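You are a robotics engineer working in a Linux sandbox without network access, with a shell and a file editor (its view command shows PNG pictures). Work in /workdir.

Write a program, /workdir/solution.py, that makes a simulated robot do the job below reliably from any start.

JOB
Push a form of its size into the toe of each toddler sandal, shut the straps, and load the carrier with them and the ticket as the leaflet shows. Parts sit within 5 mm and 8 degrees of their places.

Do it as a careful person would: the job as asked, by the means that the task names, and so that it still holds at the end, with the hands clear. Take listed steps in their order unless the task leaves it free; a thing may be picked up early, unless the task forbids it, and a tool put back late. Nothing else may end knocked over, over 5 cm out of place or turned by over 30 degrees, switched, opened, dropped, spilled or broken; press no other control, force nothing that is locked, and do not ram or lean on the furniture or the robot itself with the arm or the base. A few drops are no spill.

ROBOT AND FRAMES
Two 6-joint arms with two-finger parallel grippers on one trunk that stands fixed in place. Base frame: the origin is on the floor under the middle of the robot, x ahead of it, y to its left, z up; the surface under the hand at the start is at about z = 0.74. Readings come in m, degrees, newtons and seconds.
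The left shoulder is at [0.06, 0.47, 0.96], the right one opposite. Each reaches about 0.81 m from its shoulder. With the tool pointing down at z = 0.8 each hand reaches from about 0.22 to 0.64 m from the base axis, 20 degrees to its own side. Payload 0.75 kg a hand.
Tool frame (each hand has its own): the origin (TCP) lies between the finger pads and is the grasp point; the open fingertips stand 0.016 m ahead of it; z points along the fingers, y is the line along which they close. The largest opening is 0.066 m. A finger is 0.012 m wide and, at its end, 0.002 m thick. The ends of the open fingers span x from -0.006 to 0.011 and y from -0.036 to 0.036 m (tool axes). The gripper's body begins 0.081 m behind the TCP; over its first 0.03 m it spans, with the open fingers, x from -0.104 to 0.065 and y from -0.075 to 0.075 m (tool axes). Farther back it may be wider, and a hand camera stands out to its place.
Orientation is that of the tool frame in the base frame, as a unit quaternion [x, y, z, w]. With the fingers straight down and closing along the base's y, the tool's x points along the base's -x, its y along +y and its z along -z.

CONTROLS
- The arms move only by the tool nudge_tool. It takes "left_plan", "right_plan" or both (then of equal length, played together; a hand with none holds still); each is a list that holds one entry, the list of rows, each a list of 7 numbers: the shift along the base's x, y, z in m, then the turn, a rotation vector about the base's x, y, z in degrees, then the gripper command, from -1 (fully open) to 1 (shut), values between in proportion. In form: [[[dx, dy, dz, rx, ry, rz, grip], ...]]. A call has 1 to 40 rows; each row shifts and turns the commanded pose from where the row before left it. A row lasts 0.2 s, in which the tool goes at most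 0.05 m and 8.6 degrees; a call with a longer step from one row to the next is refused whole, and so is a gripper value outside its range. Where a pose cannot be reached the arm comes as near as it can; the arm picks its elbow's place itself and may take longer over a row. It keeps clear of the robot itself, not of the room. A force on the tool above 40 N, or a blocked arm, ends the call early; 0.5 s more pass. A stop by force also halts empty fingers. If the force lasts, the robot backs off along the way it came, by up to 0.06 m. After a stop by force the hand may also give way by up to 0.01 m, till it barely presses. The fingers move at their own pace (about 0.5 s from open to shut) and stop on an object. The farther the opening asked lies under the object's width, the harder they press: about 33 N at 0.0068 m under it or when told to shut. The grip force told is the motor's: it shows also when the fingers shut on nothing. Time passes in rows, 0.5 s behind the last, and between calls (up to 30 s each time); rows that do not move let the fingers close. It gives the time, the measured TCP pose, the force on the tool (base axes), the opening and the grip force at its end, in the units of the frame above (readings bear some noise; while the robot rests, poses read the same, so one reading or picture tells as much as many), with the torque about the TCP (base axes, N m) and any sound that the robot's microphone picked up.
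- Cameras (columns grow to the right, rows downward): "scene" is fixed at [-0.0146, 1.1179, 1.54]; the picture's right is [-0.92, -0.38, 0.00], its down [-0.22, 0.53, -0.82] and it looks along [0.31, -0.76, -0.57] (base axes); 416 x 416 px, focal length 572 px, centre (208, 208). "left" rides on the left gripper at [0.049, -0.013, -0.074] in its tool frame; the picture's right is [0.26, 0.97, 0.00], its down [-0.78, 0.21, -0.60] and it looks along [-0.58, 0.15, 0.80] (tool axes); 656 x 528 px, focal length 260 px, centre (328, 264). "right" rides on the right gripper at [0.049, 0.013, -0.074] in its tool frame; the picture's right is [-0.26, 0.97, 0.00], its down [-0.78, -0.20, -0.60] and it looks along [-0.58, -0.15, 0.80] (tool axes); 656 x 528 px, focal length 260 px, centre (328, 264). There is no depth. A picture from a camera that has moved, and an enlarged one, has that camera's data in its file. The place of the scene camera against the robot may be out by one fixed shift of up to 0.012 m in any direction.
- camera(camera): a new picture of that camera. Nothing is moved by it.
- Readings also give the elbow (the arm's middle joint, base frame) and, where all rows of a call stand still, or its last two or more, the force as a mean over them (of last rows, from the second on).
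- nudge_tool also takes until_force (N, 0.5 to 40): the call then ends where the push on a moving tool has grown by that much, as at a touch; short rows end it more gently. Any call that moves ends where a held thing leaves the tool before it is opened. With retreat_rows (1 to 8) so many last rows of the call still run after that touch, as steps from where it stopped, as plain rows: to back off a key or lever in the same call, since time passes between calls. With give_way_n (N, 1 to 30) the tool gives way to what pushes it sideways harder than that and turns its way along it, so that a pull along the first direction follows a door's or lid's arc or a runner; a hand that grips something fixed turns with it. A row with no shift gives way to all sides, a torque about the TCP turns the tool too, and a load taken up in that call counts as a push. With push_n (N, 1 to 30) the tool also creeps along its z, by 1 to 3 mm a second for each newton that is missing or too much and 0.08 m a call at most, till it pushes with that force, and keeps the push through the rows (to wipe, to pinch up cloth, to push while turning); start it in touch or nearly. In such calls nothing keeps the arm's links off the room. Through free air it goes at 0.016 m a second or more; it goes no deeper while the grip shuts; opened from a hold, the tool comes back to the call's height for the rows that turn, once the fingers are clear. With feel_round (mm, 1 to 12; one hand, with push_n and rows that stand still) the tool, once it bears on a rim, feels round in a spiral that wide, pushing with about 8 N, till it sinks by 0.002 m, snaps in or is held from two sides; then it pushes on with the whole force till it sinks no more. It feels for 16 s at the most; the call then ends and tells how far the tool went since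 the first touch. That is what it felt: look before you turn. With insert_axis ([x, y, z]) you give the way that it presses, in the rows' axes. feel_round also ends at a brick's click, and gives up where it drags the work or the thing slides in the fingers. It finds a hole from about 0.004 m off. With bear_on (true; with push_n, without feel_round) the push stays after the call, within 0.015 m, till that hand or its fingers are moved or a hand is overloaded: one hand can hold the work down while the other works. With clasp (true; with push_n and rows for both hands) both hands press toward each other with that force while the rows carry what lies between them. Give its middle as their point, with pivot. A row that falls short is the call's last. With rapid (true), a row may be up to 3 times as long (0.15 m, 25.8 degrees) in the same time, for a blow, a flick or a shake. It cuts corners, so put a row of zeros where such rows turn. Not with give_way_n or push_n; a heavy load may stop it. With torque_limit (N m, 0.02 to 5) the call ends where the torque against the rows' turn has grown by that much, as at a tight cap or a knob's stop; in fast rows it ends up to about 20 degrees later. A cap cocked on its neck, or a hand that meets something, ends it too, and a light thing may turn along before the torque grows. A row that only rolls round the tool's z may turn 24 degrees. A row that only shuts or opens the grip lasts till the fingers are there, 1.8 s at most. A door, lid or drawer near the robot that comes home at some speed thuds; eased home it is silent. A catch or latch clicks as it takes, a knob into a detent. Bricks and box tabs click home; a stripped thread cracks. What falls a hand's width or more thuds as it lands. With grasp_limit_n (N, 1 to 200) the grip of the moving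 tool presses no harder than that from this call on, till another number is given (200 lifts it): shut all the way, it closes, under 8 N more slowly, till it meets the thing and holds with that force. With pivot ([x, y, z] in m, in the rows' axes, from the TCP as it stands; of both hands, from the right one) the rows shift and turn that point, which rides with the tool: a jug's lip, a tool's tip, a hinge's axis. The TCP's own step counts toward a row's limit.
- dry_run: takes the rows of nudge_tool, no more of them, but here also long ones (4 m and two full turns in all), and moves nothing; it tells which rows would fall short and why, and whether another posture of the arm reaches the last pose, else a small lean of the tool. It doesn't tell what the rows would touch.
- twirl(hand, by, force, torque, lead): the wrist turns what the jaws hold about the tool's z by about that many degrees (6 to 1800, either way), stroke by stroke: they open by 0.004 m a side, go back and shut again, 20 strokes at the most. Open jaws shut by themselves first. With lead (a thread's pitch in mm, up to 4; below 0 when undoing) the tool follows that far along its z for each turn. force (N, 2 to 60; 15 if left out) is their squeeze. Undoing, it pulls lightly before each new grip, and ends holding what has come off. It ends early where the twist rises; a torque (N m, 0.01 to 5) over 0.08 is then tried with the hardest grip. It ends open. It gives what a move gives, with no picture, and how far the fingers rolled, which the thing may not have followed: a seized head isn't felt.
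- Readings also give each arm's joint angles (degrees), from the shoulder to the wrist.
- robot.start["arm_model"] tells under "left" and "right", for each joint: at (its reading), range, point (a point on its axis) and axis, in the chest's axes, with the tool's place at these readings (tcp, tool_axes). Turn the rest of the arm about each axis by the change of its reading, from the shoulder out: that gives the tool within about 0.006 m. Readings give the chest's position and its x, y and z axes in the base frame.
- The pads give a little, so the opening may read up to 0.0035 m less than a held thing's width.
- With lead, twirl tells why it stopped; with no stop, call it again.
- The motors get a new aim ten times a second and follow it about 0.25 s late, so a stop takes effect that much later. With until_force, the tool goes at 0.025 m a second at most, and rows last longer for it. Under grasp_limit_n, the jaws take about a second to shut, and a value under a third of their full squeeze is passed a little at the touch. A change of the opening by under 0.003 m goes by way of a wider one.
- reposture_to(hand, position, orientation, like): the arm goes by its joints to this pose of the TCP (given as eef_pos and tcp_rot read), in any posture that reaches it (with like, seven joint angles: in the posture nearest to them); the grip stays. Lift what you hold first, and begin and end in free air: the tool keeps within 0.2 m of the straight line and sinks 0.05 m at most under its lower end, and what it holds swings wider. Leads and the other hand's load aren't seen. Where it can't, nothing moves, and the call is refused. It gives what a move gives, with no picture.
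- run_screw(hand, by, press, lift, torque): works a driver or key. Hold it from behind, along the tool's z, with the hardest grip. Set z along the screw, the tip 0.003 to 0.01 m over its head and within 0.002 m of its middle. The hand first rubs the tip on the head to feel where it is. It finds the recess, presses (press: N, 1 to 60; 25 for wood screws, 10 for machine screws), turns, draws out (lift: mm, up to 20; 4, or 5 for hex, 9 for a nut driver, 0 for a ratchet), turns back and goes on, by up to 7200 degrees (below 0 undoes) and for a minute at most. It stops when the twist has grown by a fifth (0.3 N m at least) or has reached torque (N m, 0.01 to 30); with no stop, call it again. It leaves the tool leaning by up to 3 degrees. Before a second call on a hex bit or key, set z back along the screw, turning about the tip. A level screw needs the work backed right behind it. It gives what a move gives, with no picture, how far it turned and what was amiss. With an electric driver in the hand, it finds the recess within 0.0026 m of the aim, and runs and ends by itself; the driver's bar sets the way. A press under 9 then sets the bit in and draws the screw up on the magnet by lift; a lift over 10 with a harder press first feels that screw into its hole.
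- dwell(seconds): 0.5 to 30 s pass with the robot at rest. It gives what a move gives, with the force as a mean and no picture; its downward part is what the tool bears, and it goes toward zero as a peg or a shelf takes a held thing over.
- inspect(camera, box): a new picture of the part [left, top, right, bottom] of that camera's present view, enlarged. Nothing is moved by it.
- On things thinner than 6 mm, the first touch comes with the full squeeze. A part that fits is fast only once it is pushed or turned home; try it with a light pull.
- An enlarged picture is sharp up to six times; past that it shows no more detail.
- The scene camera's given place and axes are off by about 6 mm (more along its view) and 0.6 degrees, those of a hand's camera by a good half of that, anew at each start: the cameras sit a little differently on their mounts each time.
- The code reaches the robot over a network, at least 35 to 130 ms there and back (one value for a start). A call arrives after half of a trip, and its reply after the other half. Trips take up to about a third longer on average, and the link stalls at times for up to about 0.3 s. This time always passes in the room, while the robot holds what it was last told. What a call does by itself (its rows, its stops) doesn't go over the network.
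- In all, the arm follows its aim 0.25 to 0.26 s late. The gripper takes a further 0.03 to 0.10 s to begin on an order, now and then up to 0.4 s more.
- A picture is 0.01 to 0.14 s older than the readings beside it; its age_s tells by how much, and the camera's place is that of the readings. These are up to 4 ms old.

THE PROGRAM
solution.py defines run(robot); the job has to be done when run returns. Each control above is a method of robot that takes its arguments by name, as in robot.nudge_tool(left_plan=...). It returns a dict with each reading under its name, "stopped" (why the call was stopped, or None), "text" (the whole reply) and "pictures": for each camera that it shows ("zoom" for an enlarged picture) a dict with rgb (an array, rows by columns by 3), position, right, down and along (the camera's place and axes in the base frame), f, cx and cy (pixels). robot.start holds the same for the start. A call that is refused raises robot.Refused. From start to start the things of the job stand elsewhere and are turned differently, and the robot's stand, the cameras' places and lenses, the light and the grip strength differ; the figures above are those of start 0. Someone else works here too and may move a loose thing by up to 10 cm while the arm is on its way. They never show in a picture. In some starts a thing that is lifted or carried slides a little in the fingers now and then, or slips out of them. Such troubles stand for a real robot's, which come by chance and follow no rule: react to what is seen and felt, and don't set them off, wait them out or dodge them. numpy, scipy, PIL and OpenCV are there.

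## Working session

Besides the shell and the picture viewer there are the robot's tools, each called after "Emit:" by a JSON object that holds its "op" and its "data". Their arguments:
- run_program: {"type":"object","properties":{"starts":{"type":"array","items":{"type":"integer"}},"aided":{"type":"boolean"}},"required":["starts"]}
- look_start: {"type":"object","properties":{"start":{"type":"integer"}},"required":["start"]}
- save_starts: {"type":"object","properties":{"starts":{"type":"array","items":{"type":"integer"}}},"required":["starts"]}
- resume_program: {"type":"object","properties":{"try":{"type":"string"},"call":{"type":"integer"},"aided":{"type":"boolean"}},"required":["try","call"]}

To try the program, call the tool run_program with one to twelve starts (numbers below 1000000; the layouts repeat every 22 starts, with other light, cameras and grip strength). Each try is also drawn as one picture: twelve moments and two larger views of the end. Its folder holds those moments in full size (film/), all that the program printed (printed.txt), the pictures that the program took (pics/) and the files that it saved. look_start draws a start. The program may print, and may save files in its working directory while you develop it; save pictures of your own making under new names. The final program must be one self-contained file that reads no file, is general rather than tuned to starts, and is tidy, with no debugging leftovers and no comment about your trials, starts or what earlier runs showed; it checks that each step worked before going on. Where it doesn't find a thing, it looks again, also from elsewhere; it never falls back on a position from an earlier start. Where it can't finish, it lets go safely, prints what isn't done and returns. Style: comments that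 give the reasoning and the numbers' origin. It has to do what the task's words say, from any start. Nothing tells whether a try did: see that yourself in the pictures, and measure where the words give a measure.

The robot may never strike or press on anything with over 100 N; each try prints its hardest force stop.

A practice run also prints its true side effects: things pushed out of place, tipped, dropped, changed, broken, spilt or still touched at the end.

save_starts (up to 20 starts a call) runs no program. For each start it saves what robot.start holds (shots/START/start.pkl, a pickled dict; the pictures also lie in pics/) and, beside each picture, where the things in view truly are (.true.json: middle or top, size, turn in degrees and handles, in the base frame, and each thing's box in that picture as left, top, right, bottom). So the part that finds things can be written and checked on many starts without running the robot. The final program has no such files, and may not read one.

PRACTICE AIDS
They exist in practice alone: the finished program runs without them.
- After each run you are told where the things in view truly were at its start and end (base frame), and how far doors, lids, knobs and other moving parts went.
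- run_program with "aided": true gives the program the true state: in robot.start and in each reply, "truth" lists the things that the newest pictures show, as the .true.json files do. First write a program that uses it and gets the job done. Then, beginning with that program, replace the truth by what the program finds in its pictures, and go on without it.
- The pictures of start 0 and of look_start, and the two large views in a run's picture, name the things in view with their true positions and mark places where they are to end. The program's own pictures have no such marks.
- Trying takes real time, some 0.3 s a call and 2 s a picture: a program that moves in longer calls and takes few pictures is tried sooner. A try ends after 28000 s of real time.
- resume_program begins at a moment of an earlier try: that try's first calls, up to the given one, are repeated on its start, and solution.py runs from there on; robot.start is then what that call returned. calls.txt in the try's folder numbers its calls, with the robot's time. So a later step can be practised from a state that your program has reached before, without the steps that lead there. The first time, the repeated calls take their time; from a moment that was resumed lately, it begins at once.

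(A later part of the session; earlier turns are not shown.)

```bash
cd /workdir; cat src/p3_view.py src/p4_shapes.py
```

```text
# ---------------------------------------------------------------- pictures

def stated_camera_pose(picture):
    axes = np.c_[picture["right"], picture["down"], picture["along"]]
    return frame(picture["position"], Rotation.from_matrix(axes).as_matrix())


class View:
    """A hand camera's picture, balanced so that the table is (1, 1, 1), with the joint angles it was taken at."""

    def __init__(self, arm, picture, wide):
        self.arm, self.opening = arm, arm.opening
        self.joints = arm.ideal_joints(stated_camera_pose(picture) @ inv(arm.mount))
        self.focal, self.centre = picture["f"], np.array([picture["cx"], picture["cy"]])
        rgb = picture["rgb"].astype(np.float32)
        if wide:
            arm.whites.append(table_colour(rgb))
        self.image = rgb / np.median(arm.whites, axis=0).astype(np.float32)
        self.size = np.array(rgb.shape[1::-1])
        self.pose = arm.camera_pose(self.joints)
        self.tool = arm.tool_pose(self.joints)
        self.fingers = finger_mask(self)

    def project(self, points, pose=None):
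        local = apply(inv(self.pose if pose is None else pose), points)
        return local[..., :2] / np.maximum(local[..., 2:], 0.005) * self.focal + self.centre

    def colours_at(self, points):
        """The colours where the points would show; those outside the picture or behind the fingers are left out."""
        pixels = self.project(points)
        at = pixels[lookup(self.fingers, pixels) == 0].astype(int)
        return self.image[at[:, 1], at[:, 0]]

    def on_plane(self, pixels, z):
        """Where the rays through the pixels meet the level plane at height z."""
        rays = np.c_[(pixels - self.centre) / self.focal, np.ones(len(pixels))] @ self.pose[:3, :3].T
        return self.pose[:3, 3] + rays * (z - self.pose[2, 3]) / np.minimum(rays[:, 2:], -1e-3)


def table_colour(rgb):
    """The typical colour of the bright, nearly grey pixels."""
    pixels = rgb[::4, ::4].reshape(-1, 3)
    level = pixels.mean(axis=1)
    greyish = np.ptp(pixels, axis=1) < 0.22 * level
    if greyish.sum() < 50:
        return np.float32([190, 190, 190])
    return np.median(pixels[greyish & (level >= 0.75 * np.percentile(level[greyish], 97))], axis=0)


def sample(image, pixels):
    """Bilinear values at a two-dimensional array of pixel positions; NaN outside the picture."""
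    at = pixels.astype(np.float32) - 0.5
    return cv2.remap(image, at[..., 0], at[..., 1], cv2.INTER_LINEAR,
                     borderMode=cv2.BORDER_CONSTANT, borderValue=(np.nan,) * 4)


def blueness(image):
    return (image[..., 2] - image[..., 0]) / (image.mean(axis=-1) + 0.1)


def find_edges(view, pixels, normals, reach, inside, outside):
    """Along each normal, the strongest change of colour with `inside` colour before and `outside` colour after it.

    Returns the offsets in pixels and which of them were found.
    """
    steps = np.arange(-round(reach) - 3.5, round(reach) + 3.6, 0.5)
    colours = sample(view.image, pixels[:, None] + steps[:, None] * normals[:, None])
    change = colours[:, 9:-5] - colours[:, 5:-9]
    # Changes of hue count more than those of brightness, which shadows cause too.
    strength = np.sqrt(np.sum(change ** 2, axis=-1) + 12 * np.var(change, axis=-1))
    score = np.nan_to_num(strength * (inside(colours[:, :-14]) & outside(colours[:, 14:])))
    best = np.clip(score.argmax(axis=1), 1, score.shape[1] - 2)
    before, peak, after = (strength[np.arange(len(best)), best + k] for k in (-1, 0, 1))
    offsets = steps[7:-7][best] + 0.25 * np.clip((before - after) / np.minimum(before - 2 * peak + after, -1e-6), -2, 2)
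    found = (score.max(axis=1) > 0.1) & (peak >= before) & (peak >= after) & np.isfinite(offsets)
    return offsets, found


# ---------------------------------------------------------------- the carrier

# The carrier's frame: origin on the table under its middle, x toward the toes, y toward pocket 24 L.
PLATE_HALF, PLATE_CORNER, PLATE_TOP = np.array([0.108, 0.21]), 0.012, 0.012


def plate_outline():
    quarter = np.linspace(0, np.pi / 2, 8)
    arcs = [(PLATE_HALF - PLATE_CORNER) * sign + PLATE_CORNER * np.c_[np.cos(quarter + k * np.pi / 2),
                                                                      np.sin(quarter + k * np.pi / 2)]
            for k, sign in enumerate([(1, 1), (-1, 1), (-1, -1), (1, -1)])]
    points = resample(np.vstack(arcs), 0.005)
    along = unit(np.roll(points, -1, axis=0) - np.roll(points, 1, axis=0))
    return at_height(points, 0), at_height(along, 0), at_height(along[:, ::-1] * (1, -1), 0)


def is_plate(colours):
    return (blueness(colours) > 0.14) & (colours[..., 1] > colours[..., 0])


def is_table(colours):
    level = colours.mean(axis=-1)
    return (level > 0.55) & (np.ptp(colours, axis=-1) < 0.16 * level)


def brightness(colours):
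    return colours.mean(axis=-1)


def rough_carrier_pose(view):
    """The carrier from the largest blue patch; None unless all of it is in the picture."""
    smooth = cv2.GaussianBlur(view.image, (0, 0), 1.2)
    blue = (is_plate(smooth) & (brightness(smooth) > 0.22)).astype(np.uint8)
    outlines, _ = cv2.findContours(cv2.morphologyEx(blue, cv2.MORPH_OPEN, np.ones((5, 5), np.uint8)),
                                   cv2.RETR_EXTERNAL, cv2.CHAIN_APPROX_NONE)
    if not outlines:
        return None
    outline = view.on_plane(max(outlines, key=cv2.contourArea)[:, 0] + 0.5, TABLE + PLATE_TOP)
    (x, y), sides, angle = cv2.minAreaRect(outline[:, :2].astype(np.float32))
    # Before calibration the camera's tilt can stretch the plate by about a fifth.
    if np.abs(np.sort(sides) / (2 * PLATE_HALF) - 1).max() > 0.25:
        return None
    return flat(x, y, (angle + (90 if sides[0] > sides[1] else 0)) * DEG)


def fit_plate(view, carrier, reaches):
    """The camera's pose in the carrier's frame, from the plate's outline.

    Returns that pose and a matrix that turns an error of it into standard deviations,
    or None if too little of the outline fits.
    """
    base, along, outward = plate_outline()
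    guess = inv(carrier) @ view.pose
    x = np.zeros(6)
    for reach in reaches:
        camera = guess @ small_motion(x)
        # Where the plate's side faces the camera, the silhouette is its lower edge.
        hidden = np.sum((camera[:3, 3] - base) * outward, axis=1) < 0
        points = at_height(base, PLATE_TOP * hidden)
        pixels = view.project(points, camera)
        normals = unit(view.project(points + MM * along, camera) - pixels)[:, ::-1] * (1, -1)
        normals *= np.sign(np.sum(normals * (view.project(points + MM * outward, camera) - pixels), axis=1))[:, None]
        offsets, found = find_edges(view, pixels, normals, reach, is_plate, is_table)
        if found.sum() < 40:
            return None
        points, normals, edges = points[found], normals[found], (pixels + offsets[:, None] * normals)[found]

        def misfit(x):
            off = np.sum((view.project(points, guess @ small_motion(x)) - edges) * normals, axis=1)
            return np.r_[off, x * reach / 6 / np.repeat([0.03, 0.1], 3)]

        fit = least_squares(misfit, x, loss="cauchy", f_scale=reach / 6, x_scale=0.01)
        x = fit.x
    good = np.abs(fit.fun[:-6]) < 0.7
    if good.sum() < 40 or good.mean() < 0.7:
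        return None
    # Neighbouring edge points err alike, so each counts as 0.5 px; the arm model itself is good to 0.2 mm and 0.06 degrees.
    spread = 0.5 ** 2 * np.linalg.inv(fit.jac.T @ fit.jac) + np.diag(np.repeat([0.2 * MM, 0.06 * DEG], 3) ** 2)
    return guess @ small_motion(x), np.linalg.inv(np.linalg.cholesky(spread))


def adjust(arms, sightings, carriers):
    """Solve for both arms' errors and the carrier's places so that all sightings of it agree.

    A sighting is (arm, joint angles, index into carriers, camera pose in the carrier's frame, weight).
    Updates arms and carriers in place and returns each sighting's misfit in standard deviations.
    """
    count = len(ERROR_SIZES)

    def unpack(x):
        errors = {arm: x[k * count:(k + 1) * count] * ERROR_SIZES for k, arm in enumerate(arms)}
        return errors, [flat(*place) for place in x[len(arms) * count:].reshape(-1, 3) * 0.01]

    def misfits(x):
        errors, places = unpack(x)
        rows = []
        for arm, joints, index, seen, weight in sightings:
            off = inv(places[index] @ seen) @ arm.camera_pose(joints, errors[arm])
            rows.append(weight @ np.r_[off[:3, 3], cv2.Rodrigues(off[:3, :3])[0][:, 0]])
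        return np.array(rows)

    start = np.r_[np.concatenate([arm.errors / ERROR_SIZES for arm in arms]),
                  np.ravel([(T[0, 3], T[1, 3], yaw_of(T)) for T in carriers]) / 0.01]
    x = least_squares(lambda x: np.r_[misfits(x).ravel(), x[:len(arms) * count]], start, method="lm").x
    errors, carriers[:] = unpack(x)
    for arm in arms:
        arm.errors = errors[arm]
    return np.linalg.norm(misfits(x), axis=1) / np.sqrt(6)


# ---------------------------------------------------------------- shapes

# Things are modelled as unions of convex parts. The numbers (mm) were fitted to outlines in
# calibrated close-ups of size 24; size 21 is the same shape, scaled by the ratio of the lengths.
SCALE = {24: 1.0, 21: 0.895}
FOOTBED = 12.5
BALL = unit(np.array([p for p in itertools.product((-1.0, 0.0, 1.0), repeat=3) if any(p)]))


def rounded(first, last, count, *fullness):
    """An arc of the unit circle, squared off the more the farther `fullness` is above 2."""
    angles = np.linspace(first, last, count) * DEG
    arc = np.c_[np.cos(angles), np.sin(angles)]
    return np.sign(arc) * np.abs(arc) ** (2 / np.array(fullness))


def mirrored(points):
    return np.vstack([points, points[::-1] * (1, -1, 1)])


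def dome(rim, heights, arch, base):
    """Copies of an arch, stood on the points (x, half width) of a rim."""
    return np.array([(x, width * y, base + height * z) for (x, width), height in zip(rim, heights) for y, z in arch])


def box(x, y, z):
    return np.array(list(itertools.product(x, y, z)), float)


# The padded edge of the heel wall, from its front end to the middle of the back.
COLLAR = CubicSpline(range(-3, 4), [(-35.5, 33.4, 46.2), (-58.3, 27.2, 45.3), (-70.5, 17.8, 48.1), (-75.7, 0, 54.6),
                                    (-70.5, -17.8, 48.1), (-58.3, -27.2, 45.3), (-35.5, -33.4, 46.2)])
VAMP_EDGE = 23.6


def sandal_parts(size, foot):
    """Sole, toe cap and three pieces of the heel wall. x points to the toe; foot is 1 for left and -1 for right."""
    rim = np.r_[rounded(0, 90, 15, 3.2, 2.7) * (61.5, 36.2), rounded(95, 180, 15, 2.7, 2.85) * (101.3, 36.2)] + (19.9, 0)
    sole = mirrored(np.vstack([at_height(rim, 0.6), at_height(rim, 13.6)]))
    cap = rounded(0, 90, 12, 3.2, 2.7)
    heights = (36.8 - 11.2 * cap[:, 0]) * cap[:, 1] ** 0.7
    toe = dome(cap * (57.2, 35.5) + (VAMP_EDGE, 0), heights, rounded(0, 180, 13, 3.65, 2.2), 13.6)
    top = COLLAR(np.linspace(-3, 3, 13))
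    bottom = at_height(top * (1.113, 0.98, 1) + (4.1, 0, 0), 16.6)
    heel = [(np.r_[top[k:k + 5], bottom[k:k + 5]][:, None] + 3 * BALL).reshape(-1, 3) for k in (0, 4, 8)]
    for part in sole, toe:      # the toe is drawn toward the inner side
        part[:, 1] -= foot * 4.8 * np.clip((part[:, 0] - 19) / 62.4, 0, 1) ** 2.35
    return [part * SCALE[size] * MM for part in (sole, toe, *heel)]


# The strap is a stiff band on a hinge at the sandal's inner side; its line is given across the sandal, as it stands open.
HINGE, STRAP_OPEN, STRAP_EDGES = np.array([36.0, 21.0]), 95 * DEG, (-2.0, 19.5)
STRAP_LINE = np.array([(36, 21), (52, 21), (68, 27), (79, 42), (82, 58), (77, 75), (62, 88), (45, 89)])
STRAP_TAB = (42, 97)


def strap_points(size, foot, angle, line=STRAP_LINE):
    """Points of the strap's middle line, with the strap open by this angle."""
    across = (line - HINGE) @ rot(2, STRAP_OPEN - angle)[:2, :2].T + HINGE
    return np.c_[np.full(len(line), np.mean(STRAP_EDGES)), across * (-foot, 1)] * SCALE[size] * MM


def strap_parts(size, foot, angle):
    line = strap_points(size, foot, angle)
    edges = box(np.subtract(STRAP_EDGES, np.mean(STRAP_EDGES)) * SCALE[size], (-1, 1), (-1, 1)) * MM
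    return [(line[k:k + 2, None] + edges).reshape(-1, 3) for k in range(len(line) - 1)]


FORM_HALF_LENGTH, FORM_HEIGHT = 37.5, 34.5


def form_parts(size):
    """A form is one shell: x points to its nose, and its open rear leans back to the lip."""
    nose = rounded(0, 90, 12, 2.2)
    arch = np.array([(1, 0), (0.61, 0.65), (0.48, 0.85), (0.31, 0.96), (0, 1)])
    arch = np.r_[arch, arch[-2::-1] * (-1, 1)]
    front = dome(nose * (43.5, 25.6) - (6, 0), (29.4 - 6.6 * nose[:, 0]) * nose[:, 1] ** 0.62, arch, 0)
    rear = np.c_[-20.4 - 17.1 * arch[:, 1], arch * (25.6, FORM_HEIGHT)]
    return [np.vstack([front, rear]) * SCALE[size] * MM]


# A finger's cross-section (mm, tool axes) by the height above the TCP, measured in side views:
# height, least x, greatest x, inner face and outer face from half the opening.
FINGER = np.array([(-16, -4, 8, 0, 2), (0, -10, 11, 1.4, 8.5), (20, -19, 16, 3, 19.5), (30, -23, 19, 4, 25),
                   (45, -30, 27, 5, 27), (70, -30, 27, 5, 27)], float)


def finger_parts(opening):
    points = np.vstack([box((x0, x1), (inner, outer), [-h]) for h, x0, x1, inner, outer in FINGER]) * MM
    return [(points + (0, opening / 2, 0)) * (1, side, 1) for side in (1, -1)]
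```

```bash
cd /workdir; cat src/p5_fit.py src/p6_things.py
```

```text
# ---------------------------------------------------------------- fitting outlines

def hull_of(view, points):
    return cv2.convexHull(view.project(points).astype(np.float32))[:, 0]


def covered(view, parts, grow=0):
    """Mask of the pixels that convex parts (given in the table's frame) cover."""
    mask = np.zeros(view.size[::-1], np.uint8)
    for part in parts:
        hull = np.round(hull_of(view, part).clip(-2e4, 2e4) - 0.5).astype(np.int32)
        cv2.fillConvexPoly(mask, hull, 1)
        if grow:
            cv2.polylines(mask, [hull], True, 1, 2 * grow)
    return mask


def lookup(mask, pixels, beyond=1):
    """The mask's values at the pixels, and `beyond` outside the picture."""
    at = np.floor(pixels).astype(int)
    inside = np.all((at >= 0) & (at < mask.shape[::-1]), axis=1)
    values = np.full(len(at), beyond, mask.dtype)
    values[inside] = mask[at[inside, 1], at[inside, 0]]
    return values


def finger_mask(view):
    pieces = [apply(view.tool, finger[k:k + 8]) for finger in finger_parts(view.opening) for k in range(0, 20, 4)]
    return covered(view, pieces, grow=int(view.focal / 80))


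def outline(view, parts, spacing):
    """Points on the silhouette of a union of convex parts, their pixels and the outward normals."""
    points, normals = [], []
    for part in parts:
        pixels = view.project(part).astype(np.float32)
        corners = cv2.convexHull(pixels, returnPoints=False)[:, 0]
        following = np.roll(corners, -1)
        sides = pixels[following] - pixels[corners]
        ends = np.r_[0, np.cumsum(np.linalg.norm(sides, axis=1))]
        at = np.arange(spacing / 2, min(ends[-1], 3000 * spacing), spacing)
        k = np.searchsorted(ends, at) - 1
        share = ((at - ends[k]) / (ends[k + 1] - ends[k]))[:, None]
        points.append((1 - share) * part[corners[k]] + share * part[following[k]])
        normals.append(unit(sides[k])[:, ::-1] * (1, -1))
    points, normals = np.vstack(points), np.vstack(normals)
    pixels = view.project(points)
    free = lookup(covered(view, parts), pixels + 3 * normals) == 0
    return points[free], pixels[free], normals[free]


ON_TABLE = np.array([0.03, 0.03, 1e-5, 1e-5, 1e-5, 0.5])


def fit_outline(views, parts, pose, colours, reaches, freedom=ON_TABLE, about=None, hiding=()):
    """Move a shape until its silhouette lies on the edges in the views.

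    colours: tests for the thing's colour and its background's. reaches: how far (mm) to search in each round.
    freedom: how far the thing may be off along and round the axes of the frame `about` (its own by default).
    hiding: convex parts of other things that may cover it.
    Returns the pose, the share of the visible outline that fits, and that outline's length.
    """
    about = pose if about is None else about
    masks = [view.fingers | covered(view, hiding, grow=int(view.focal / 100)) for view in views]
    x = np.zeros(6)
    for reach in reaches:
        motion = about @ small_motion(x) @ inv(about)
        placed = [apply(motion @ pose, part) for part in parts]
        rows, visible = [], 0
        for view, mask in zip(views, masks):
            pixel = np.linalg.norm(view.pose[:3, 3] - (motion @ pose)[:3, 3]) / view.focal
            points, pixels, normals = outline(view, placed, max(2 * MM / pixel, 2))
            seen = lookup(mask, pixels) == 0
            if not seen.any():
                continue
            visible += seen.sum()
            points, pixels, normals = points[seen], pixels[seen], normals[seen]
            offsets, found = find_edges(view, pixels, normals, max(reach * MM / pixel, 1.5), *colours)
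            # An edge and the camera span a plane, in which the shape's point should lie.
            edges = (pixels + offsets[:, None] * normals - view.centre)[found] / view.focal
            planes = unit(np.c_[normals[found], -np.sum(edges * normals[found], axis=1)]) @ view.pose[:3, :3].T
            noise = np.hypot(0.4 * MM, 0.4 * pixel)       # the shapes' error, and the edges'
            rows.append(np.c_[apply(inv(motion @ about), points[found]), planes @ about[:3, :3],
                              planes @ (view.pose[:3, 3] - about[:3, 3]), np.full(len(planes), noise)])
        rows = np.vstack(rows + [np.zeros((0, 8))])
        if len(rows) < 8:
            return pose, 0.0, 0.0
        points, planes, levels, noise = rows[:, :3], rows[:, 3:6], rows[:, 6], rows[:, 7]
        for _ in range(5):
            turned = points @ exp_rot(x[3:]).T
            misfit = np.sum((turned + x[:3]) * planes, axis=1) - levels
            # Neighbouring points err alike, so that about ten of them count as one.
            weights = 0.1 / (noise ** 2 + (0.15 * reach * MM) ** 2) / (1 + (misfit / (noise + 0.15 * reach * MM)) ** 2)
            slopes = np.c_[planes, np.cross(turned, planes)]
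            x = x - np.linalg.solve(slopes.T * weights @ slopes + np.diag(freedom ** -2.0),
                                    slopes.T @ (weights * misfit) + x / freedom ** 2)
    share = np.sum(np.abs(misfit) < 2.5 * noise) / visible
    return about @ small_motion(x) @ inv(about) @ pose, share, visible * 2 * MM


def pinkness(colours):
    return (colours[..., 0] - colours[..., 1]) / (brightness(colours) + 0.1)


def is_pink(colours):
    return (pinkness(colours) > 0.08) & (colours[..., 2] > colours[..., 1])


def is_yellow(colours):
    return (blueness(colours) < -0.08) & (colours[..., 1] - colours[..., 2] > 0.6 * (colours[..., 0] - colours[..., 1]))


def is_orange(colours):
    return (pinkness(colours) > 0.16) & (colours[..., 2] - colours[..., 1] < 0.1 * (colours[..., 0] - colours[..., 1])) & ~is_yellow(colours)


def is_dark(colours):
    return brightness(colours) < 0.36


def is_ground(colours):
    """Table or plate, out of deep shadow."""
    return (brightness(colours) > 0.3) & (pinkness(colours) < 0.06) & (blueness(colours) > -0.06)


SANDAL_COLOUR = {24: is_pink, 21: is_yellow}


# ---------------------------------------------------------------- room to move

# The hand behind the fingers (mm, tool axes), measured in pictures of one hand taken by the other:
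# rail, camera, camera bracket, motor, wrist. Each is grown by 4 mm, since it swings more than the tips do.
HAND_BODY = [box((x0 - 4, x1 + 4), (-y - 4, y + 4), (4 - near, -4 - far)) * MM for x0, x1, y, near, far in [
    (-30, 22, 75, 68, 90), (22, 66, 25, 62, 100), (-120, -42, 25, 92, 145), (-42, 28, 32, 90, 200), (-45, 45, 45, 160, 245)]]
TIP_EDGE = mm((-4, 0, 16), (8, 0, 16))


class Solid:
    """A union of convex parts, kept as their face planes."""

    def __init__(self, parts=()):
        self.corners, self.faces = np.vstack([np.zeros((0, 3)), *parts]), []
        for part in parts:
            planes = ConvexHull(part).equations
            alike = np.triu(planes[:, :3] @ planes[:, :3].T > 0.997, 1).any(axis=0)
            self.faces.append(planes[~alike].astype(np.float32))

    def joined(self, other, pose):
        both = Solid()
        both.corners = np.vstack([self.corners, apply(pose, other.corners)])
        both.faces = self.faces + [(planes @ inv(pose)).astype(np.float32) for planes in other.faces]
        return both

    def lowest(self, poses):
        poses = np.asarray(poses)
        return (poses[:, 2, :3] @ self.corners.T).min(axis=1) + poses[:, 2, 3]

    def room(self, poses, beads, enough=0.03):
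        """At each pose, the distance to the nearest of the beads (x, y, z, radius), up to `enough`."""
        poses = np.asarray(poses)
        local = ((beads[:, :3] - poses[:, None, :3, 3]) @ poses[:, :3, :3]).astype(np.float32)
        low, high = self.corners.min(axis=0) - enough, self.corners.max(axis=0) + enough
        which, bead = np.nonzero(np.all((local > low) & (local < high), axis=-1))
        points = np.vstack([local[which, bead].T, np.ones(len(bead), np.float32)])
        room = np.full(len(poses), enough)
        np.minimum.at(room, which, np.min([(planes @ points).max(axis=0) for planes in self.faces], axis=0) - beads[bead, 3])
        return room


@functools.lru_cache(None)
def hand_solid(opening_mm):
    fingers = finger_parts(opening_mm * MM)
    return Solid([piece for finger in fingers for piece in (finger[:8], finger[4:])] + HAND_BODY)


def hand(opening):
    return hand_solid(round(opening / MM))


BODY = Solid(HAND_BODY)


def beads(line, radius, step):
    """Balls (x, y, z, radius) strung along a polyline."""
    points = resample(np.asarray(line, float), step, closed=False)
    return np.c_[points, np.full(len(points), radius)]


def ring(half_x, half_y, z):
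    return [(x * half_x, y * half_y, z) for x, y in [(1, 1), (-1, 1), (-1, -1), (1, -1), (1, 1)]]


def tips_at(point, R):
    """The tool's pose with the lower corner of the fingertips' edge at the point; near upright, its middle."""
    share = np.clip(0.5 - 3 * R[2, 0], 0, 1)
    return frame(point - R @ (TIP_EDGE[0] + share * (TIP_EDGE[1] - TIP_EDGE[0])), R)


def leaning(lean, turned):
    """The tips swung toward +x by `lean`, with the hand's camera facing +x or, if `turned`, -x."""
    return pointing(np.pi, -lean) if turned else pointing(0, lean)


def awkwardness(lean, turned):
    """A hand is best tilted some 20 degrees with its camera underneath: the long bracket is then out of the way."""
    return abs((-lean if turned else lean) - 20 * DEG) / (40 * DEG)


# ---------------------------------------------------------------- things

class Thing:
    """Something on the table: its outline, beads that fill it for clearances, and the holds it offers.

    A hold is (tool pose in the thing's frame, cost). `colours` tests for the thing and for its background.
    `pale` and `deep` are points that look whitish and that do not; they tell its two ends apart.
    """
    name, pose, parts, own_beads, holds, colours, pale, deep = "", None, (), None, (), None, None, None
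    rest = 0.0      # the height of its origin above what it stands on

    @property
    def beads(self):
        return np.c_[apply(self.pose, self.own_beads[:, :3]), self.own_beads[:, 3]]

    @property
    def bulk(self):
        return self.parts

    @property
    def placed(self):
        return [apply(self.pose, part) for part in self.bulk]

    @property
    def middle(self):
        corners = np.vstack(self.parts)
        return (corners.min(axis=0) + corners.max(axis=0)) / 2

    @property
    def radius(self):
        return np.linalg.norm(np.vstack(self.bulk) - self.middle, axis=1).max()

    def solid(self):
        return Solid(self.bulk)

    def at(self, pose):
        moved = copy.copy(self)
        moved.pose = pose
        return moved


class Sandal(Thing):
    approach_opening, grip_force, held_opening = 0.026, 200, (0.002, 0.009)

    def __init__(self, size, foot, pose=None):
        self.size, self.foot, self.pose, self.scale = size, foot, pose, SCALE[size]
        self.name = f"sandal {size} {'L' if foot > 0 else 'R'}"
        self.parts, self.strap = sandal_parts(size, foot), STRAP_OPEN
        self.colours = SANDAL_COLOUR[size], is_ground
        collar = COLLAR(np.linspace(-3, 3, 25))
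        seam = at_height(collar * (1.113, 0.98, 1) + (4.1, 0, 0), 16.6)
        arch = rounded(0, 180, 25, 3.65, 2.2)
        lines = [beads(collar, 3, 4), beads([collar[0], seam[0]], 3, 3), beads([collar[-1], seam[-1]], 3, 3),
                 beads((2 * collar + seam) / 3, 1.5, 7), beads((collar + 2 * seam) / 3, 1.5, 7),
                 beads([(-80, 0, 36), (-92, 0, 43)], 6, 5),                                     # pull tab
                 *[beads([(0, y, 19), (18, y, 19)], 2.5, 4) for y in (-35, 35)],                # hinge and catch
                 beads(np.c_[np.full(25, VAMP_EDGE + 1), arch * (34, 37.5) + (0, 13.6)], 1.7, 3)]
        self.pale = collar * self.scale * MM
        self.deep = np.vstack([box((-40, -20, 0), (-12, 12), [FOOTBED]), box((62, 68), (-12, 0, 12), [32])]) * self.scale * MM
        sole, toe = self.parts[:2]
        self.body_beads = np.vstack([np.vstack(lines) * self.scale * MM,
                                     np.c_[np.vstack([sole[30:90], toe[:-13:2]]), np.zeros(132)]])
        # One finger inside the heel wall and one outside, 16 mm down from its edge: a thin wall between
        # flat pads can take the full squeeze, and neither strap nor toe is covered.
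        self.holds = []
        for place, lean, turned in itertools.product((-2.45, 2.45, -1.7, 1.7), np.arange(-50, 51, 10) * DEG, (0, 1)):
            along = COLLAR(place, 1) * np.sign(place)
            R = rot(2, np.arctan2(along[1], along[0])) @ leaning(lean, turned)
            pinched = frame(COLLAR(place) * self.scale * MM - mm(0, 0, 8), R)
            self.holds.append((backed(pinched, 7 * MM), awkwardness(lean, turned) + (abs(place) < 2) * 1.5))

    @property
    def own_beads(self):
        line = strap_points(self.size, self.foot, self.strap, np.vstack([STRAP_LINE, STRAP_TAB]))
        return np.vstack([self.body_beads] + [beads(line + mm(x * self.scale, 0, 0), 1.5 * MM, 4 * MM) for x in (-9.5, 0, 9.5)])

    @property
    def bulk(self):
        return self.parts + strap_parts(self.size, self.foot, self.strap)


class Form(Thing):
    # The walls slope, so that a hard squeeze shoots the form out of the fingers.
    grip_force = 8

    def __init__(self, size, pose=None):
        self.size, self.pose, self.scale, self.name = size, pose, SCALE[size], f"form {size}"
        self.parts, self.width = form_parts(size), 0.0516 * SCALE[size]
        self.colours = is_dark, lambda colours: brightness(colours) > 0.4
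        self.approach_opening = self.width + 0.013
        self.held_opening = self.width - 0.0045, self.width + 0.002
        self.pale = box((-34, -31, -28), (-3, 0, 3), [33]) * self.scale * MM        # the size label
        self.deep = box((22, 26, 30), (-4, 0, 4), [14]) * self.scale * MM
        shell = self.parts[0]
        self.own_beads = np.vstack([np.c_[shell, np.zeros(len(shell))], beads(shell[-9:], 0, 2.5 * MM)])
        # Across the widest place, just above the rim, where the walls are steepest.
        self.slants = [(lean, turned) for lean in np.arange(-45, 46, 5) * DEG for turned in (0, 1)
                       if (-lean if turned else lean) > -22 * DEG]
        self.holds = [(tips_at(mm(-4 * self.scale, 0, 2), leaning(lean, turned)), awkwardness(lean, turned))
                      for lean, turned in self.slants]


class Ticket(Thing):
    """The origin is at the middle of the lower edge, x square to the card. Both faces are printed alike."""
    name, approach_opening, grip_force, held_opening = "ticket", FULL_OPENING, 12, (0.044, 0.056)
    parts, rest = [box((-1, 1), (-27, 27), (0, 75)) * MM], 0.0075      # in its stand
    own_beads = np.vstack([beads([(0, -26, z), (0, 26, z)], 1, 6) for z in np.linspace(1, 74, 12)]) * MM

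    def __init__(self, pose=None):
        self.pose, self.colours = pose, (is_orange, lambda colours: ~is_orange(colours))
        # By the side edges: only so can the hand lie back toward its shoulder, which the far stand needs.
        self.holds = [(frame(mm(0, 0, 62), pointing((face + skew) * DEG, lean * DEG)), abs(skew) / 10 + abs(lean - 40) / 40)
                      for face in (0, 180) for skew in range(-20, 21, 5) for lean in range(0, 71, 10)]


class Stand(Thing):
    name = "ticket stand"
    parts = [box((-25, 25), (-40, 40), (0, 8)) * MM, box((-9, 9), (-32, 32), (0, 24)) * MM]
    own_beads = np.vstack([beads(ring(25, 40, 8), 0, 7), beads(ring(9, 32, 24), 0, 7)]) * MM


class Carrier(Thing):
    name, colours = "carrier", (is_plate, is_table)
    # Where the sandals' origins and the ticket's lower edge belong, measured in calibrated close-ups.
    pockets = {(24, 1): frame(mm(-12, 157.5, 7)), (24, -1): frame(mm(-12, 45.5, 7)),
               (21, 1): frame(mm(-20.2, -58, 7)), (21, -1): frame(mm(-20.2, -158.5, 7))}
    slot, holder_top = frame(mm(89.3, -111.3, 12)), 0.028
    holder = box((80.3, 98.3), (-143.3, -79.3), (12, 28)) * MM
    parts = [np.vstack([at_height(plate_outline()[0][::2], z) for z in (0, PLATE_TOP)]), holder]
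    own_beads = np.vstack([beads(ring(108, 210, 12), 0, 7), beads(np.add(ring(9, 32, 28), (89.3, -111.3, 0)), 0, 5)]) * MM

    def place_of(self, sandal):
        return self.pose @ self.pockets[sandal.size, sandal.foot]


# ---------------------------------------------------------------- finding things

class Patch:
    """What a view shows round a point, redrawn as a map on the level plane through it."""

    def __init__(self, view, centre, cells, cell):
        self.eye, self.level, self.cell = view.pose[:3, 3], centre[2], cell
        self.size, self.corner = np.array([cells, cells]), centre[:2] - cells * cell / 2
        x, y = np.meshgrid(*(self.corner[:, None] + (np.arange(cells) + 0.5) * cell))
        pixels = view.project(np.dstack([x, y, np.full_like(x, self.level)]))
        self.seen = lookup(view.fingers, pixels.reshape(-1, 2)).reshape(cells, cells) == 0
        self.colours = np.nan_to_num(sample(view.image, pixels))

    def project(self, points):
        rays = points - self.eye
        return (self.eye[:2] + rays[:, :2] * (self.level - self.eye[2]) / np.minimum(rays[:, 2:], -0.01) - self.corner) / self.cell


def search(views, guesses, slack):
    """Slide the silhouette of each guess (a thing at a pose; all about one place) over the views, by up to `slack`.

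    Returns each guess's best (score, thing), the best first. A silhouette that is full of the thing's
    colour in all views, with none of it round about, scores 1.
    """
    first = guesses[0]
    cell, centre = first.radius / 30, apply(first.pose, first.middle)
    border = int(slack / cell) + 1
    patches = [Patch(view, centre, 90 + 2 * border, cell) for view in views]
    maps = [[(test(patch.colours) & patch.seen).astype(np.float32) for test in first.colours] for patch in patches]
    found = []
    for thing in guesses:
        scores, shown, parts = 0, 0, thing.placed
        for patch, (own, ground) in zip(patches, maps):
            inside = covered(patch, parts)[border:-border, border:-border].astype(np.float32)
            around = cv2.dilate(inside, np.ones((11, 11), np.uint8)) - inside
            inside, around = inside / max(inside.sum(), 1), around / max(around.sum(), 1)
            scores += cv2.matchTemplate(own - ground / 2, inside, cv2.TM_CCORR) - cv2.matchTemplate(own, around, cv2.TM_CCORR)
            shown += np.sum(inside * patch.seen[border:-border, border:-border])
        _, score, _, at = cv2.minMaxLoc(scores / max(shown, 1))
        thing = thing.at(shifted(thing.pose, np.r_[np.subtract(at, border) * cell, 0]))
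        if thing.pale is not None:
            pale, deep = (np.vstack([view.colours_at(apply(thing.pose, marks)) for view in views]).min(axis=1)
                          for marks in (thing.pale, thing.deep))
            score += 0.4 * (pale.mean() - deep.mean()) if len(pale) and len(deep) else 0
        found.append((score, thing))
    return sorted(found, key=lambda entry: -entry[0])


def shown(view, thing):
    """The share of the thing that is in the picture and not behind the fingers."""
    return np.mean(lookup(view.fingers, view.project(thing.beads[:, :3])) == 0)


def blobs(view, thing):
    """Where on the table there are patches of the thing's colour that are about as large as it."""
    mask = (thing.colours[0](cv2.GaussianBlur(view.image, (0, 0), 1)) & (view.fingers == 0)).astype(np.uint8)
    _, _, stats, centres = cv2.connectedComponentsWithStats(cv2.morphologyEx(mask, cv2.MORPH_CLOSE, np.ones((5, 5), np.uint8)))
    radius = thing.radius
    for area, place in zip(stats[1:, cv2.CC_STAT_AREA], view.on_plane(centres[1:], TABLE + thing.rest + thing.middle[2])):
        span = radius * view.focal / apply(inv(view.pose), place)[2]
        # Only within the arms' reach, and not on the robot's own platform.
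        if 0.15 < area / span ** 2 < 5 and 0.2 < place[0] < 0.85 and abs(place[1]) < 0.7:
            yield place[:2]


def identify(views, kinds, pose, hiding=(), turns=24):
    """Which of the kinds stands with its middle near the pose's origin, and how: the best few (score, thing)."""
    guesses = [thing.at(pose @ frame(R=rot(2, 2 * np.pi * k / turns)) @ frame(-thing.middle * (1, 1, 0)))
               for thing in kinds for k in range(turns)]
    views = sorted((view for view in views if shown(view, guesses[0]) > 0.5),
                   key=lambda view: gap(view.pose, pose)[0] - shown(view, guesses[0]))[:3]
    distinct = []
    for score, thing in search(views, guesses, 0.03) if views else []:
        if score > 0.3 and all(thing.name != other.name or gap(thing.pose, other.pose)[1] > 40 * DEG for other in distinct):
            distinct.append(thing)
    found = []
    for thing in distinct[:4]:
        fitted, share, _ = fit_outline(views, thing.parts, thing.pose, thing.colours, (8, 5, 3), hiding=hiding)
        found.append((search(views, [thing.at(fitted)], 0)[0][0] + share / 2, thing.at(fitted)))
    return sorted(found, key=lambda entry: -entry[0])
```

```bash
cd /workdir; cat src/p7_plan.py src/p8_cell.py; cat dev/devlib.py
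```

```text
# ---------------------------------------------------------------- planning

def risk(room):
    """The cost of passing something this closely; the hand's scatter is about a millimetre."""
    return 10 * np.exp(-room / (1.5 * MM))


def strain(arm, poses):
    """A cost for coming near the ends of the working range; infinite beyond them."""
    joints = [arm.solve(T, 0.5 * DEG) for T in poses]
    if any(q is None for q in joints):
        return np.inf
    return np.exp(-min(np.min(joints - JOINT_LOW), np.min(JOINT_HIGH - joints)) / (4 * DEG))


def approach(T):
    """The way out from a hold: up till the tips are free, then back along the fingers, so that the camera sees the thing."""
    return [T, raised(T, 0.012), raised(T, 0.025), backed(raised(T, 0.025), 0.04)]


def way_out(solid, T, obstacles, axes, rise):
    """Climb from T in small steps, each time stepping aside (along `axes`) to where there is most room.

    Returns the poses and the least room on the way. Backward, it is the way in.
    """
    sidesteps = np.array(list(itertools.product((0, -2, 2, -4, -6), (0, -1, 1), [3.0]))) * MM
    penalty = 0.12 * np.linalg.norm(sidesteps[:, :2], axis=1)
    way, least = [T], solid.room([T], obstacles, 0.012)[0]
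    while way[-1][2, 3] < T[2, 3] + rise and least > -2 * MM:
        options = np.repeat(way[-1][None], len(sidesteps), axis=0)
        options[:, :3, 3] += sidesteps @ axes.T
        room = solid.room(options, obstacles, 0.008)
        best = np.argmax(room - penalty)
        way.append(options[best])
        least = min(least, room[best])
    return way, least


class Planner:
    """Chooses arms, holds and ways, from where the things are believed to be."""

    def __init__(self, arms):
        self.arms, self.carrier, self.things = arms, Carrier(), []
        self.leaflet_foot = np.inf

    def obstacles(self, *without):
        return np.vstack([np.zeros((0, 4))] + [thing.beads for thing in [self.carrier] + self.things if thing not in without])

    def body_is_free(self, poses):
        """The hand's body stays above the level of the carrier's top."""
        return BODY.lowest(poses).min() > TABLE + PLATE_TOP - 6 * MM

    def past_leaflet(self, solid, poses):
        """How far the solid sticks out beyond a plane that leans back by 25 degrees, in front of the leaflet."""
        normal = np.array([1, 0, -np.tan(25 * DEG)])
        levels = normal @ np.asarray(poses)[:, :3]
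        return ((levels[:, :3] @ solid.corners.T).max(axis=1) + levels[:, 3]).max() - normal @ (self.leaflet_foot, 0, TABLE)

    def overhead(self, arm, solid, T, height):
        """Poses from T up to where the solid is `height` above the table, then back from the leaflet."""
        up = raised(T, max(TABLE + height - solid.lowest([T])[0], 0))
        inward = unit((arm.shoulder - up[:3, 3]) * (1, 1, 0))
        up = next((U for U in (shifted(up, inward * step) for step in (0, 0.01, 0.025, 0.05)) if arm.solve(U) is not None), up)
        return [up, shifted(up, (-max(self.past_leaflet(solid, [up]) + 0.015, 0), 0, 0))]

    def route(self, arm, solid, goal, obstacles, least_height):
        """Joint angles up, across and down to the goal, no higher than it takes to pass everything by 15 mm."""
        start = arm.goal
        for height in np.arange(least_height, 0.3, 0.012):
            out, back = (self.overhead(arm, solid, T, height) for T in (start, goal))
            try:
                legs = arm.straight_path(start, out, 0.015), arm.straight_path(goal, back, 0.015)
            except Failed:
                continue
            across = arm.joint_path(legs[0][-1], legs[1][-1])
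            poses = [arm.tool_pose(q) for q in across]
            if (solid.lowest(poses).min() > TABLE + least_height - 0.005 and self.past_leaflet(solid, poses) < 0.005
                    and solid.room(poses, obstacles).min() > 0.015):
                return legs[0] + across + legs[1][-2::-1] + arm.straight_path(goal, [goal], 0.015)
        raise Failed(f"there is no free way for the {arm.name} arm")

    def viewpoints(self, arm, target, distance, headings):
        """Reachable tool poses, high above the things, whose camera sees the target well clear of the fingers."""
        mount = arm.camera_mount()
        for heading, lean, side in itertools.product(headings, range(-45, 31, 10), range(-30, 31, 10)):
            R = pointing(heading, lean * DEG, side * DEG)
            sight = R @ mount[:3, :3] @ unit(np.array([0, -0.4, 1]))
            T = frame(target - distance * sight - R @ mount[:3, 3], R)
            if (T[2, 3] > TABLE + 0.13 and arm.solve(T, 3 * DEG) is not None
                    and hand(FULL_OPENING).lowest([T])[0] > TABLE + 0.125 and self.past_leaflet(hand(FULL_OPENING), [T]) < -0.015):
                yield T, sight

    def access(self, arm, thing, pose, index, obstacles):
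        """The cost of taking the thing up from this pose, or putting it down there, by one of its holds."""
        way = approach(pose @ thing.holds[index][0])
        cost = strain(arm, [way[0], raised(way[0], 0.07), way[-1]])
        if cost == np.inf or not self.body_is_free(way[:1]):
            return np.inf
        room = hand(thing.approach_opening).room(way, obstacles).min()
        return cost + risk(room) + thing.holds[index][1] / 2 if room > 1.5 * MM else np.inf

    def accesses(self, thing, pose):
        """All usable (arm, hold) with their costs."""
        obstacles = np.vstack([self.obstacles(thing), thing.at(pose).beads])
        costs = {(arm, index): self.access(arm, thing, pose, index, obstacles)
                 for arm in self.arms for index in range(len(thing.holds))}
        return {key: cost for key, cost in costs.items() if cost < np.inf}

    def insertion(self, arm, form, sandal, hold, attitudes):
        """The cheapest way to bring a held form into the mouth of the toe: (cost, tool poses from the release upward).

        The fingers have to pass between the heel wall's posts and the open strap, which takes the hand
        rolled away from the strap or leaning well back. The form is let go 3 mm above the footbed.
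        """
        best = np.inf, None
        solid = hand(form.width + 2 * MM).joined(form.solid, inv(hold))
        obstacles = self.obstacles(form)
        obstacles = obstacles[np.linalg.norm(obstacles[:, :3] - sandal.pose[:3, 3], axis=1) < 0.25]
        for roll, pitch in attitudes:
            R = rot(0, -sandal.foot * roll) @ rot(1, pitch)
            height = FOOTBED * sandal.scale * MM + 3 * MM - form.solid.lowest([frame(R=R)])[0]
            releases = [sandal.pose @ frame(((nose - FORM_HALF_LENGTH) * sandal.scale * MM, y * MM, height), R) @ hold
                        for nose in (34, 37, 40, 43) for y in (0, -1.5, 1.5)]
            if arm.solve(releases[0]) is None:
                continue
            room = solid.room(releases, obstacles, 0.006)
            fuss = abs(roll) / (20 * DEG) + abs(pitch) / (30 * DEG)
            if risk(room.max()) + fuss > best[0]:
                continue
            way, room = way_out(solid, releases[room.argmax()], obstacles, sandal.pose[:3, :3], 0.054)
            cost = 2 * risk(room) + fuss + strain(arm, [way[0], way[len(way) // 2], way[-1], raised(way[-1], 0.02)])
            if cost < best[0]:
                best = cost, way, room, roll, pitch
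        return best

    def insertions(self, form, sandal):
        """For each (arm, hold), the cost of the insertion that it allows."""
        costs = {(arm, index): self.insertion(arm, form, sandal, hold, FORM_ATTITUDES)[0] + cost / 2
                 for arm in self.arms for index, (hold, cost) in enumerate(form.holds)}
        return {key: cost for key, cost in costs.items() if cost < 15}


FORM_ATTITUDES = [(roll * DEG, pitch * DEG) for roll in (16, 9, 0, -7) for pitch in (0, 9, 18)]


# ---------------------------------------------------------------- looking and getting about

# Heading, lean and side tilt (degrees, for the left hand) of the calibration views: spread so that every joint differs.
CALIBRATION_VIEWS = [(0, 10, -20), (-90, 10, 10), (170, -30, 0), (90, -10, -25), (-30, -15, 0)]


# Places (x, y, lean) for the left hand. The fingers hide the lower half of the picture, so it takes
# a near and two far lookouts to see one half of the table.
LOOKOUTS = [(0.42, 0.09, 14), (0.32, 0.24, 2), (0.42, 0.38, 14)]
PARKED = (0.28, 0.46, 0)


def high_pose(arm, x, y, lean):
    return frame((x, y * arm.side, TABLE + 0.35), pointing(0, lean * DEG))


class Cell(Planner):
    """The two arms with their cameras, and what they have seen."""

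    def __init__(self, robot):
        super().__init__([Arm(robot, "left"), Arm(robot, "right")])
        self.robot, self.active = robot, None

    def look(self, arm, target=None, radius=None):
        """A picture of the hand's whole view, or of `radius` round the target."""
        if target is None:
            return View(arm, self.robot.camera(camera=arm.name)["pictures"][arm.name], True)
        wide = self.robot.start["pictures"][arm.name]
        size = np.array(wide["rgb"].shape[1::-1])
        local = apply(inv(arm.camera_pose(arm.joints)), target)
        half = size / 2 * np.clip(1.15 * radius / local[2] * wide["f"] / (size[1] / 2), 1 / 6, 1)
        centre = np.clip(local[:2] / local[2] * wide["f"] + (wide["cx"], wide["cy"]), half, size - half)
        corners = [int(value) for value in np.r_[centre - half, centre + half]]
        return View(arm, self.robot.inspect(camera=arm.name, box=corners)["pictures"]["zoom"], False)

    # -- calibration

    def first_sighting(self, arm):
        for place in [LOOKOUTS[0], (0.42, 0.02, 22), (0.36, 0.02, 5), (0.45, 0.2, 20)]:
            arm.swing(high_pose(arm, *place))
            view = self.look(arm)
            carrier = rough_carrier_pose(view)
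            if carrier is None:
                continue
            if self.carrier.pose is not None and abs(wrap(yaw_of(carrier) - yaw_of(self.carrier.pose))) > np.pi / 2:
                carrier = carrier @ HALF_TURN
            fit = fit_plate(view, carrier, (25, 12, 6, 3, 2))
            if fit:
                return view, carrier, fit
        raise Failed("the carrier is not to be seen")

    def calibrate(self):
        """The hands lie degrees off their readings. The carrier's outline, seen from all round, tells by how much."""
        sightings, places, views = [], [], []
        for arm in self.arms:
            arm.set_opening(FULL_OPENING)
            arm.swing(high_pose(arm, *PARKED))
        for arm in self.arms:
            view, carrier, fit = self.first_sighting(arm)
            places = places or [carrier]
            sightings.append((arm, view.joints, 0, *fit))
            adjust(self.arms, sightings, places)
            used = 0
            for heading, lean, side in CALIBRATION_VIEWS:
                self.carrier.pose = places[0]
                self.leaflet_foot = self.carrier.beads[:, 0].max() + 0.015
                wish = frame(R=pointing(heading * arm.side * DEG, lean * DEG, side * arm.side * DEG))
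                headings = (heading + np.arange(-40, 41, 20)) * arm.side * DEG
                options = [(gap(T, wish)[1] + 2 * aside, T) for aside in (0, 0.06, 0.12)
                           for T, _ in self.viewpoints(arm, places[0][:3, 3] + (0, aside * arm.side, 0), 0.3, headings)]
                if not options:
                    continue
                arm.swing(min(options, key=lambda option: option[0])[1])
                close = self.look(arm)
                fit = fit_plate(close, places[0], (30, 15, 8, 4, 2))
                if fit:
                    views.append(close)
                    sightings.append((arm, close.joints, 0, *fit))
                    misfit, used = adjust(self.arms, sightings, places), used + 1
            arm.swing(high_pose(arm, *PARKED))
            self.misfit = misfit
            if used < 4 or misfit.max() > 4:
                raise Failed("the views of the carrier do not agree")
        # The plate's outline is the same either way round; the white ticket holder tells which it is.
        rim = self.carrier.own_beads[self.carrier.own_beads[:, 2] > 0.02, :3]
        for view in views:
            view.pose = view.arm.camera_pose(view.joints)
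        self.carrier.pose = max(places[0], places[0] @ HALF_TURN, key=lambda T: np.mean(is_table(
            np.vstack([view.colours_at(apply(T, rim)) for view in views]))))


import pickle,os,time,traceback
np.set_printoptions(precision=4,suppress=True,linewidth=160)
LOG=[]; TRUTH={}
def ps(T): return '(%.1f %.1f %.1f | y%.1f p%.1f r%.1f)'%(*(T[:3,3]*1e3),*Rotation.from_matrix(T[:3,:3]).as_euler('ZYX',degrees=True))
def pos(x,y,z): return np.array([x,y,z])*MM
_vinit=View.__init__
def vinit(self,arm,picture,wide):
    _vinit(self,arm,picture,wide)
    if getattr(arm.robot,'counting',0):
        import sys
        f=sys._getframe(2); tag=f.f_code.co_name+'<'+f.f_back.f_code.co_name
        pic=dict(picture); pic['rgb']=cv2.imencode('.png',picture['rgb'])[1]
        self.log=dict(tag=tag,n=arm.robot.n,arm=arm.name,pic=pic,joints=self.joints,opening=arm.opening,pose=self.pose,errors=arm.errors.copy(),mount=arm.mount,shoulder=arm.shoulder,truth=arm.robot.truth,wide=wide,white=np.median(arm.whites,axis=0)); LOG.append(self.log)
View.__init__=vinit
def save(**kw): pickle.dump(dict(log=LOG,**kw),open('log.pkl','wb'))
class Counting:
    counting=1
    def __init__(s,robot,n=0): s.__dict__.update(r=robot,n=n,start=robot.start,Refused=robot.Refused,truth=None)
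    def __getattr__(s,k):
        if k.startswith('__'): raise AttributeError(k)
        f=getattr(s.r,k)
        def g(*a,**kw):
            s.n+=1; r=f(*a,**kw)
            if r.get('pictures'): s.truth=r.get('truth')
            return r
        return g
```

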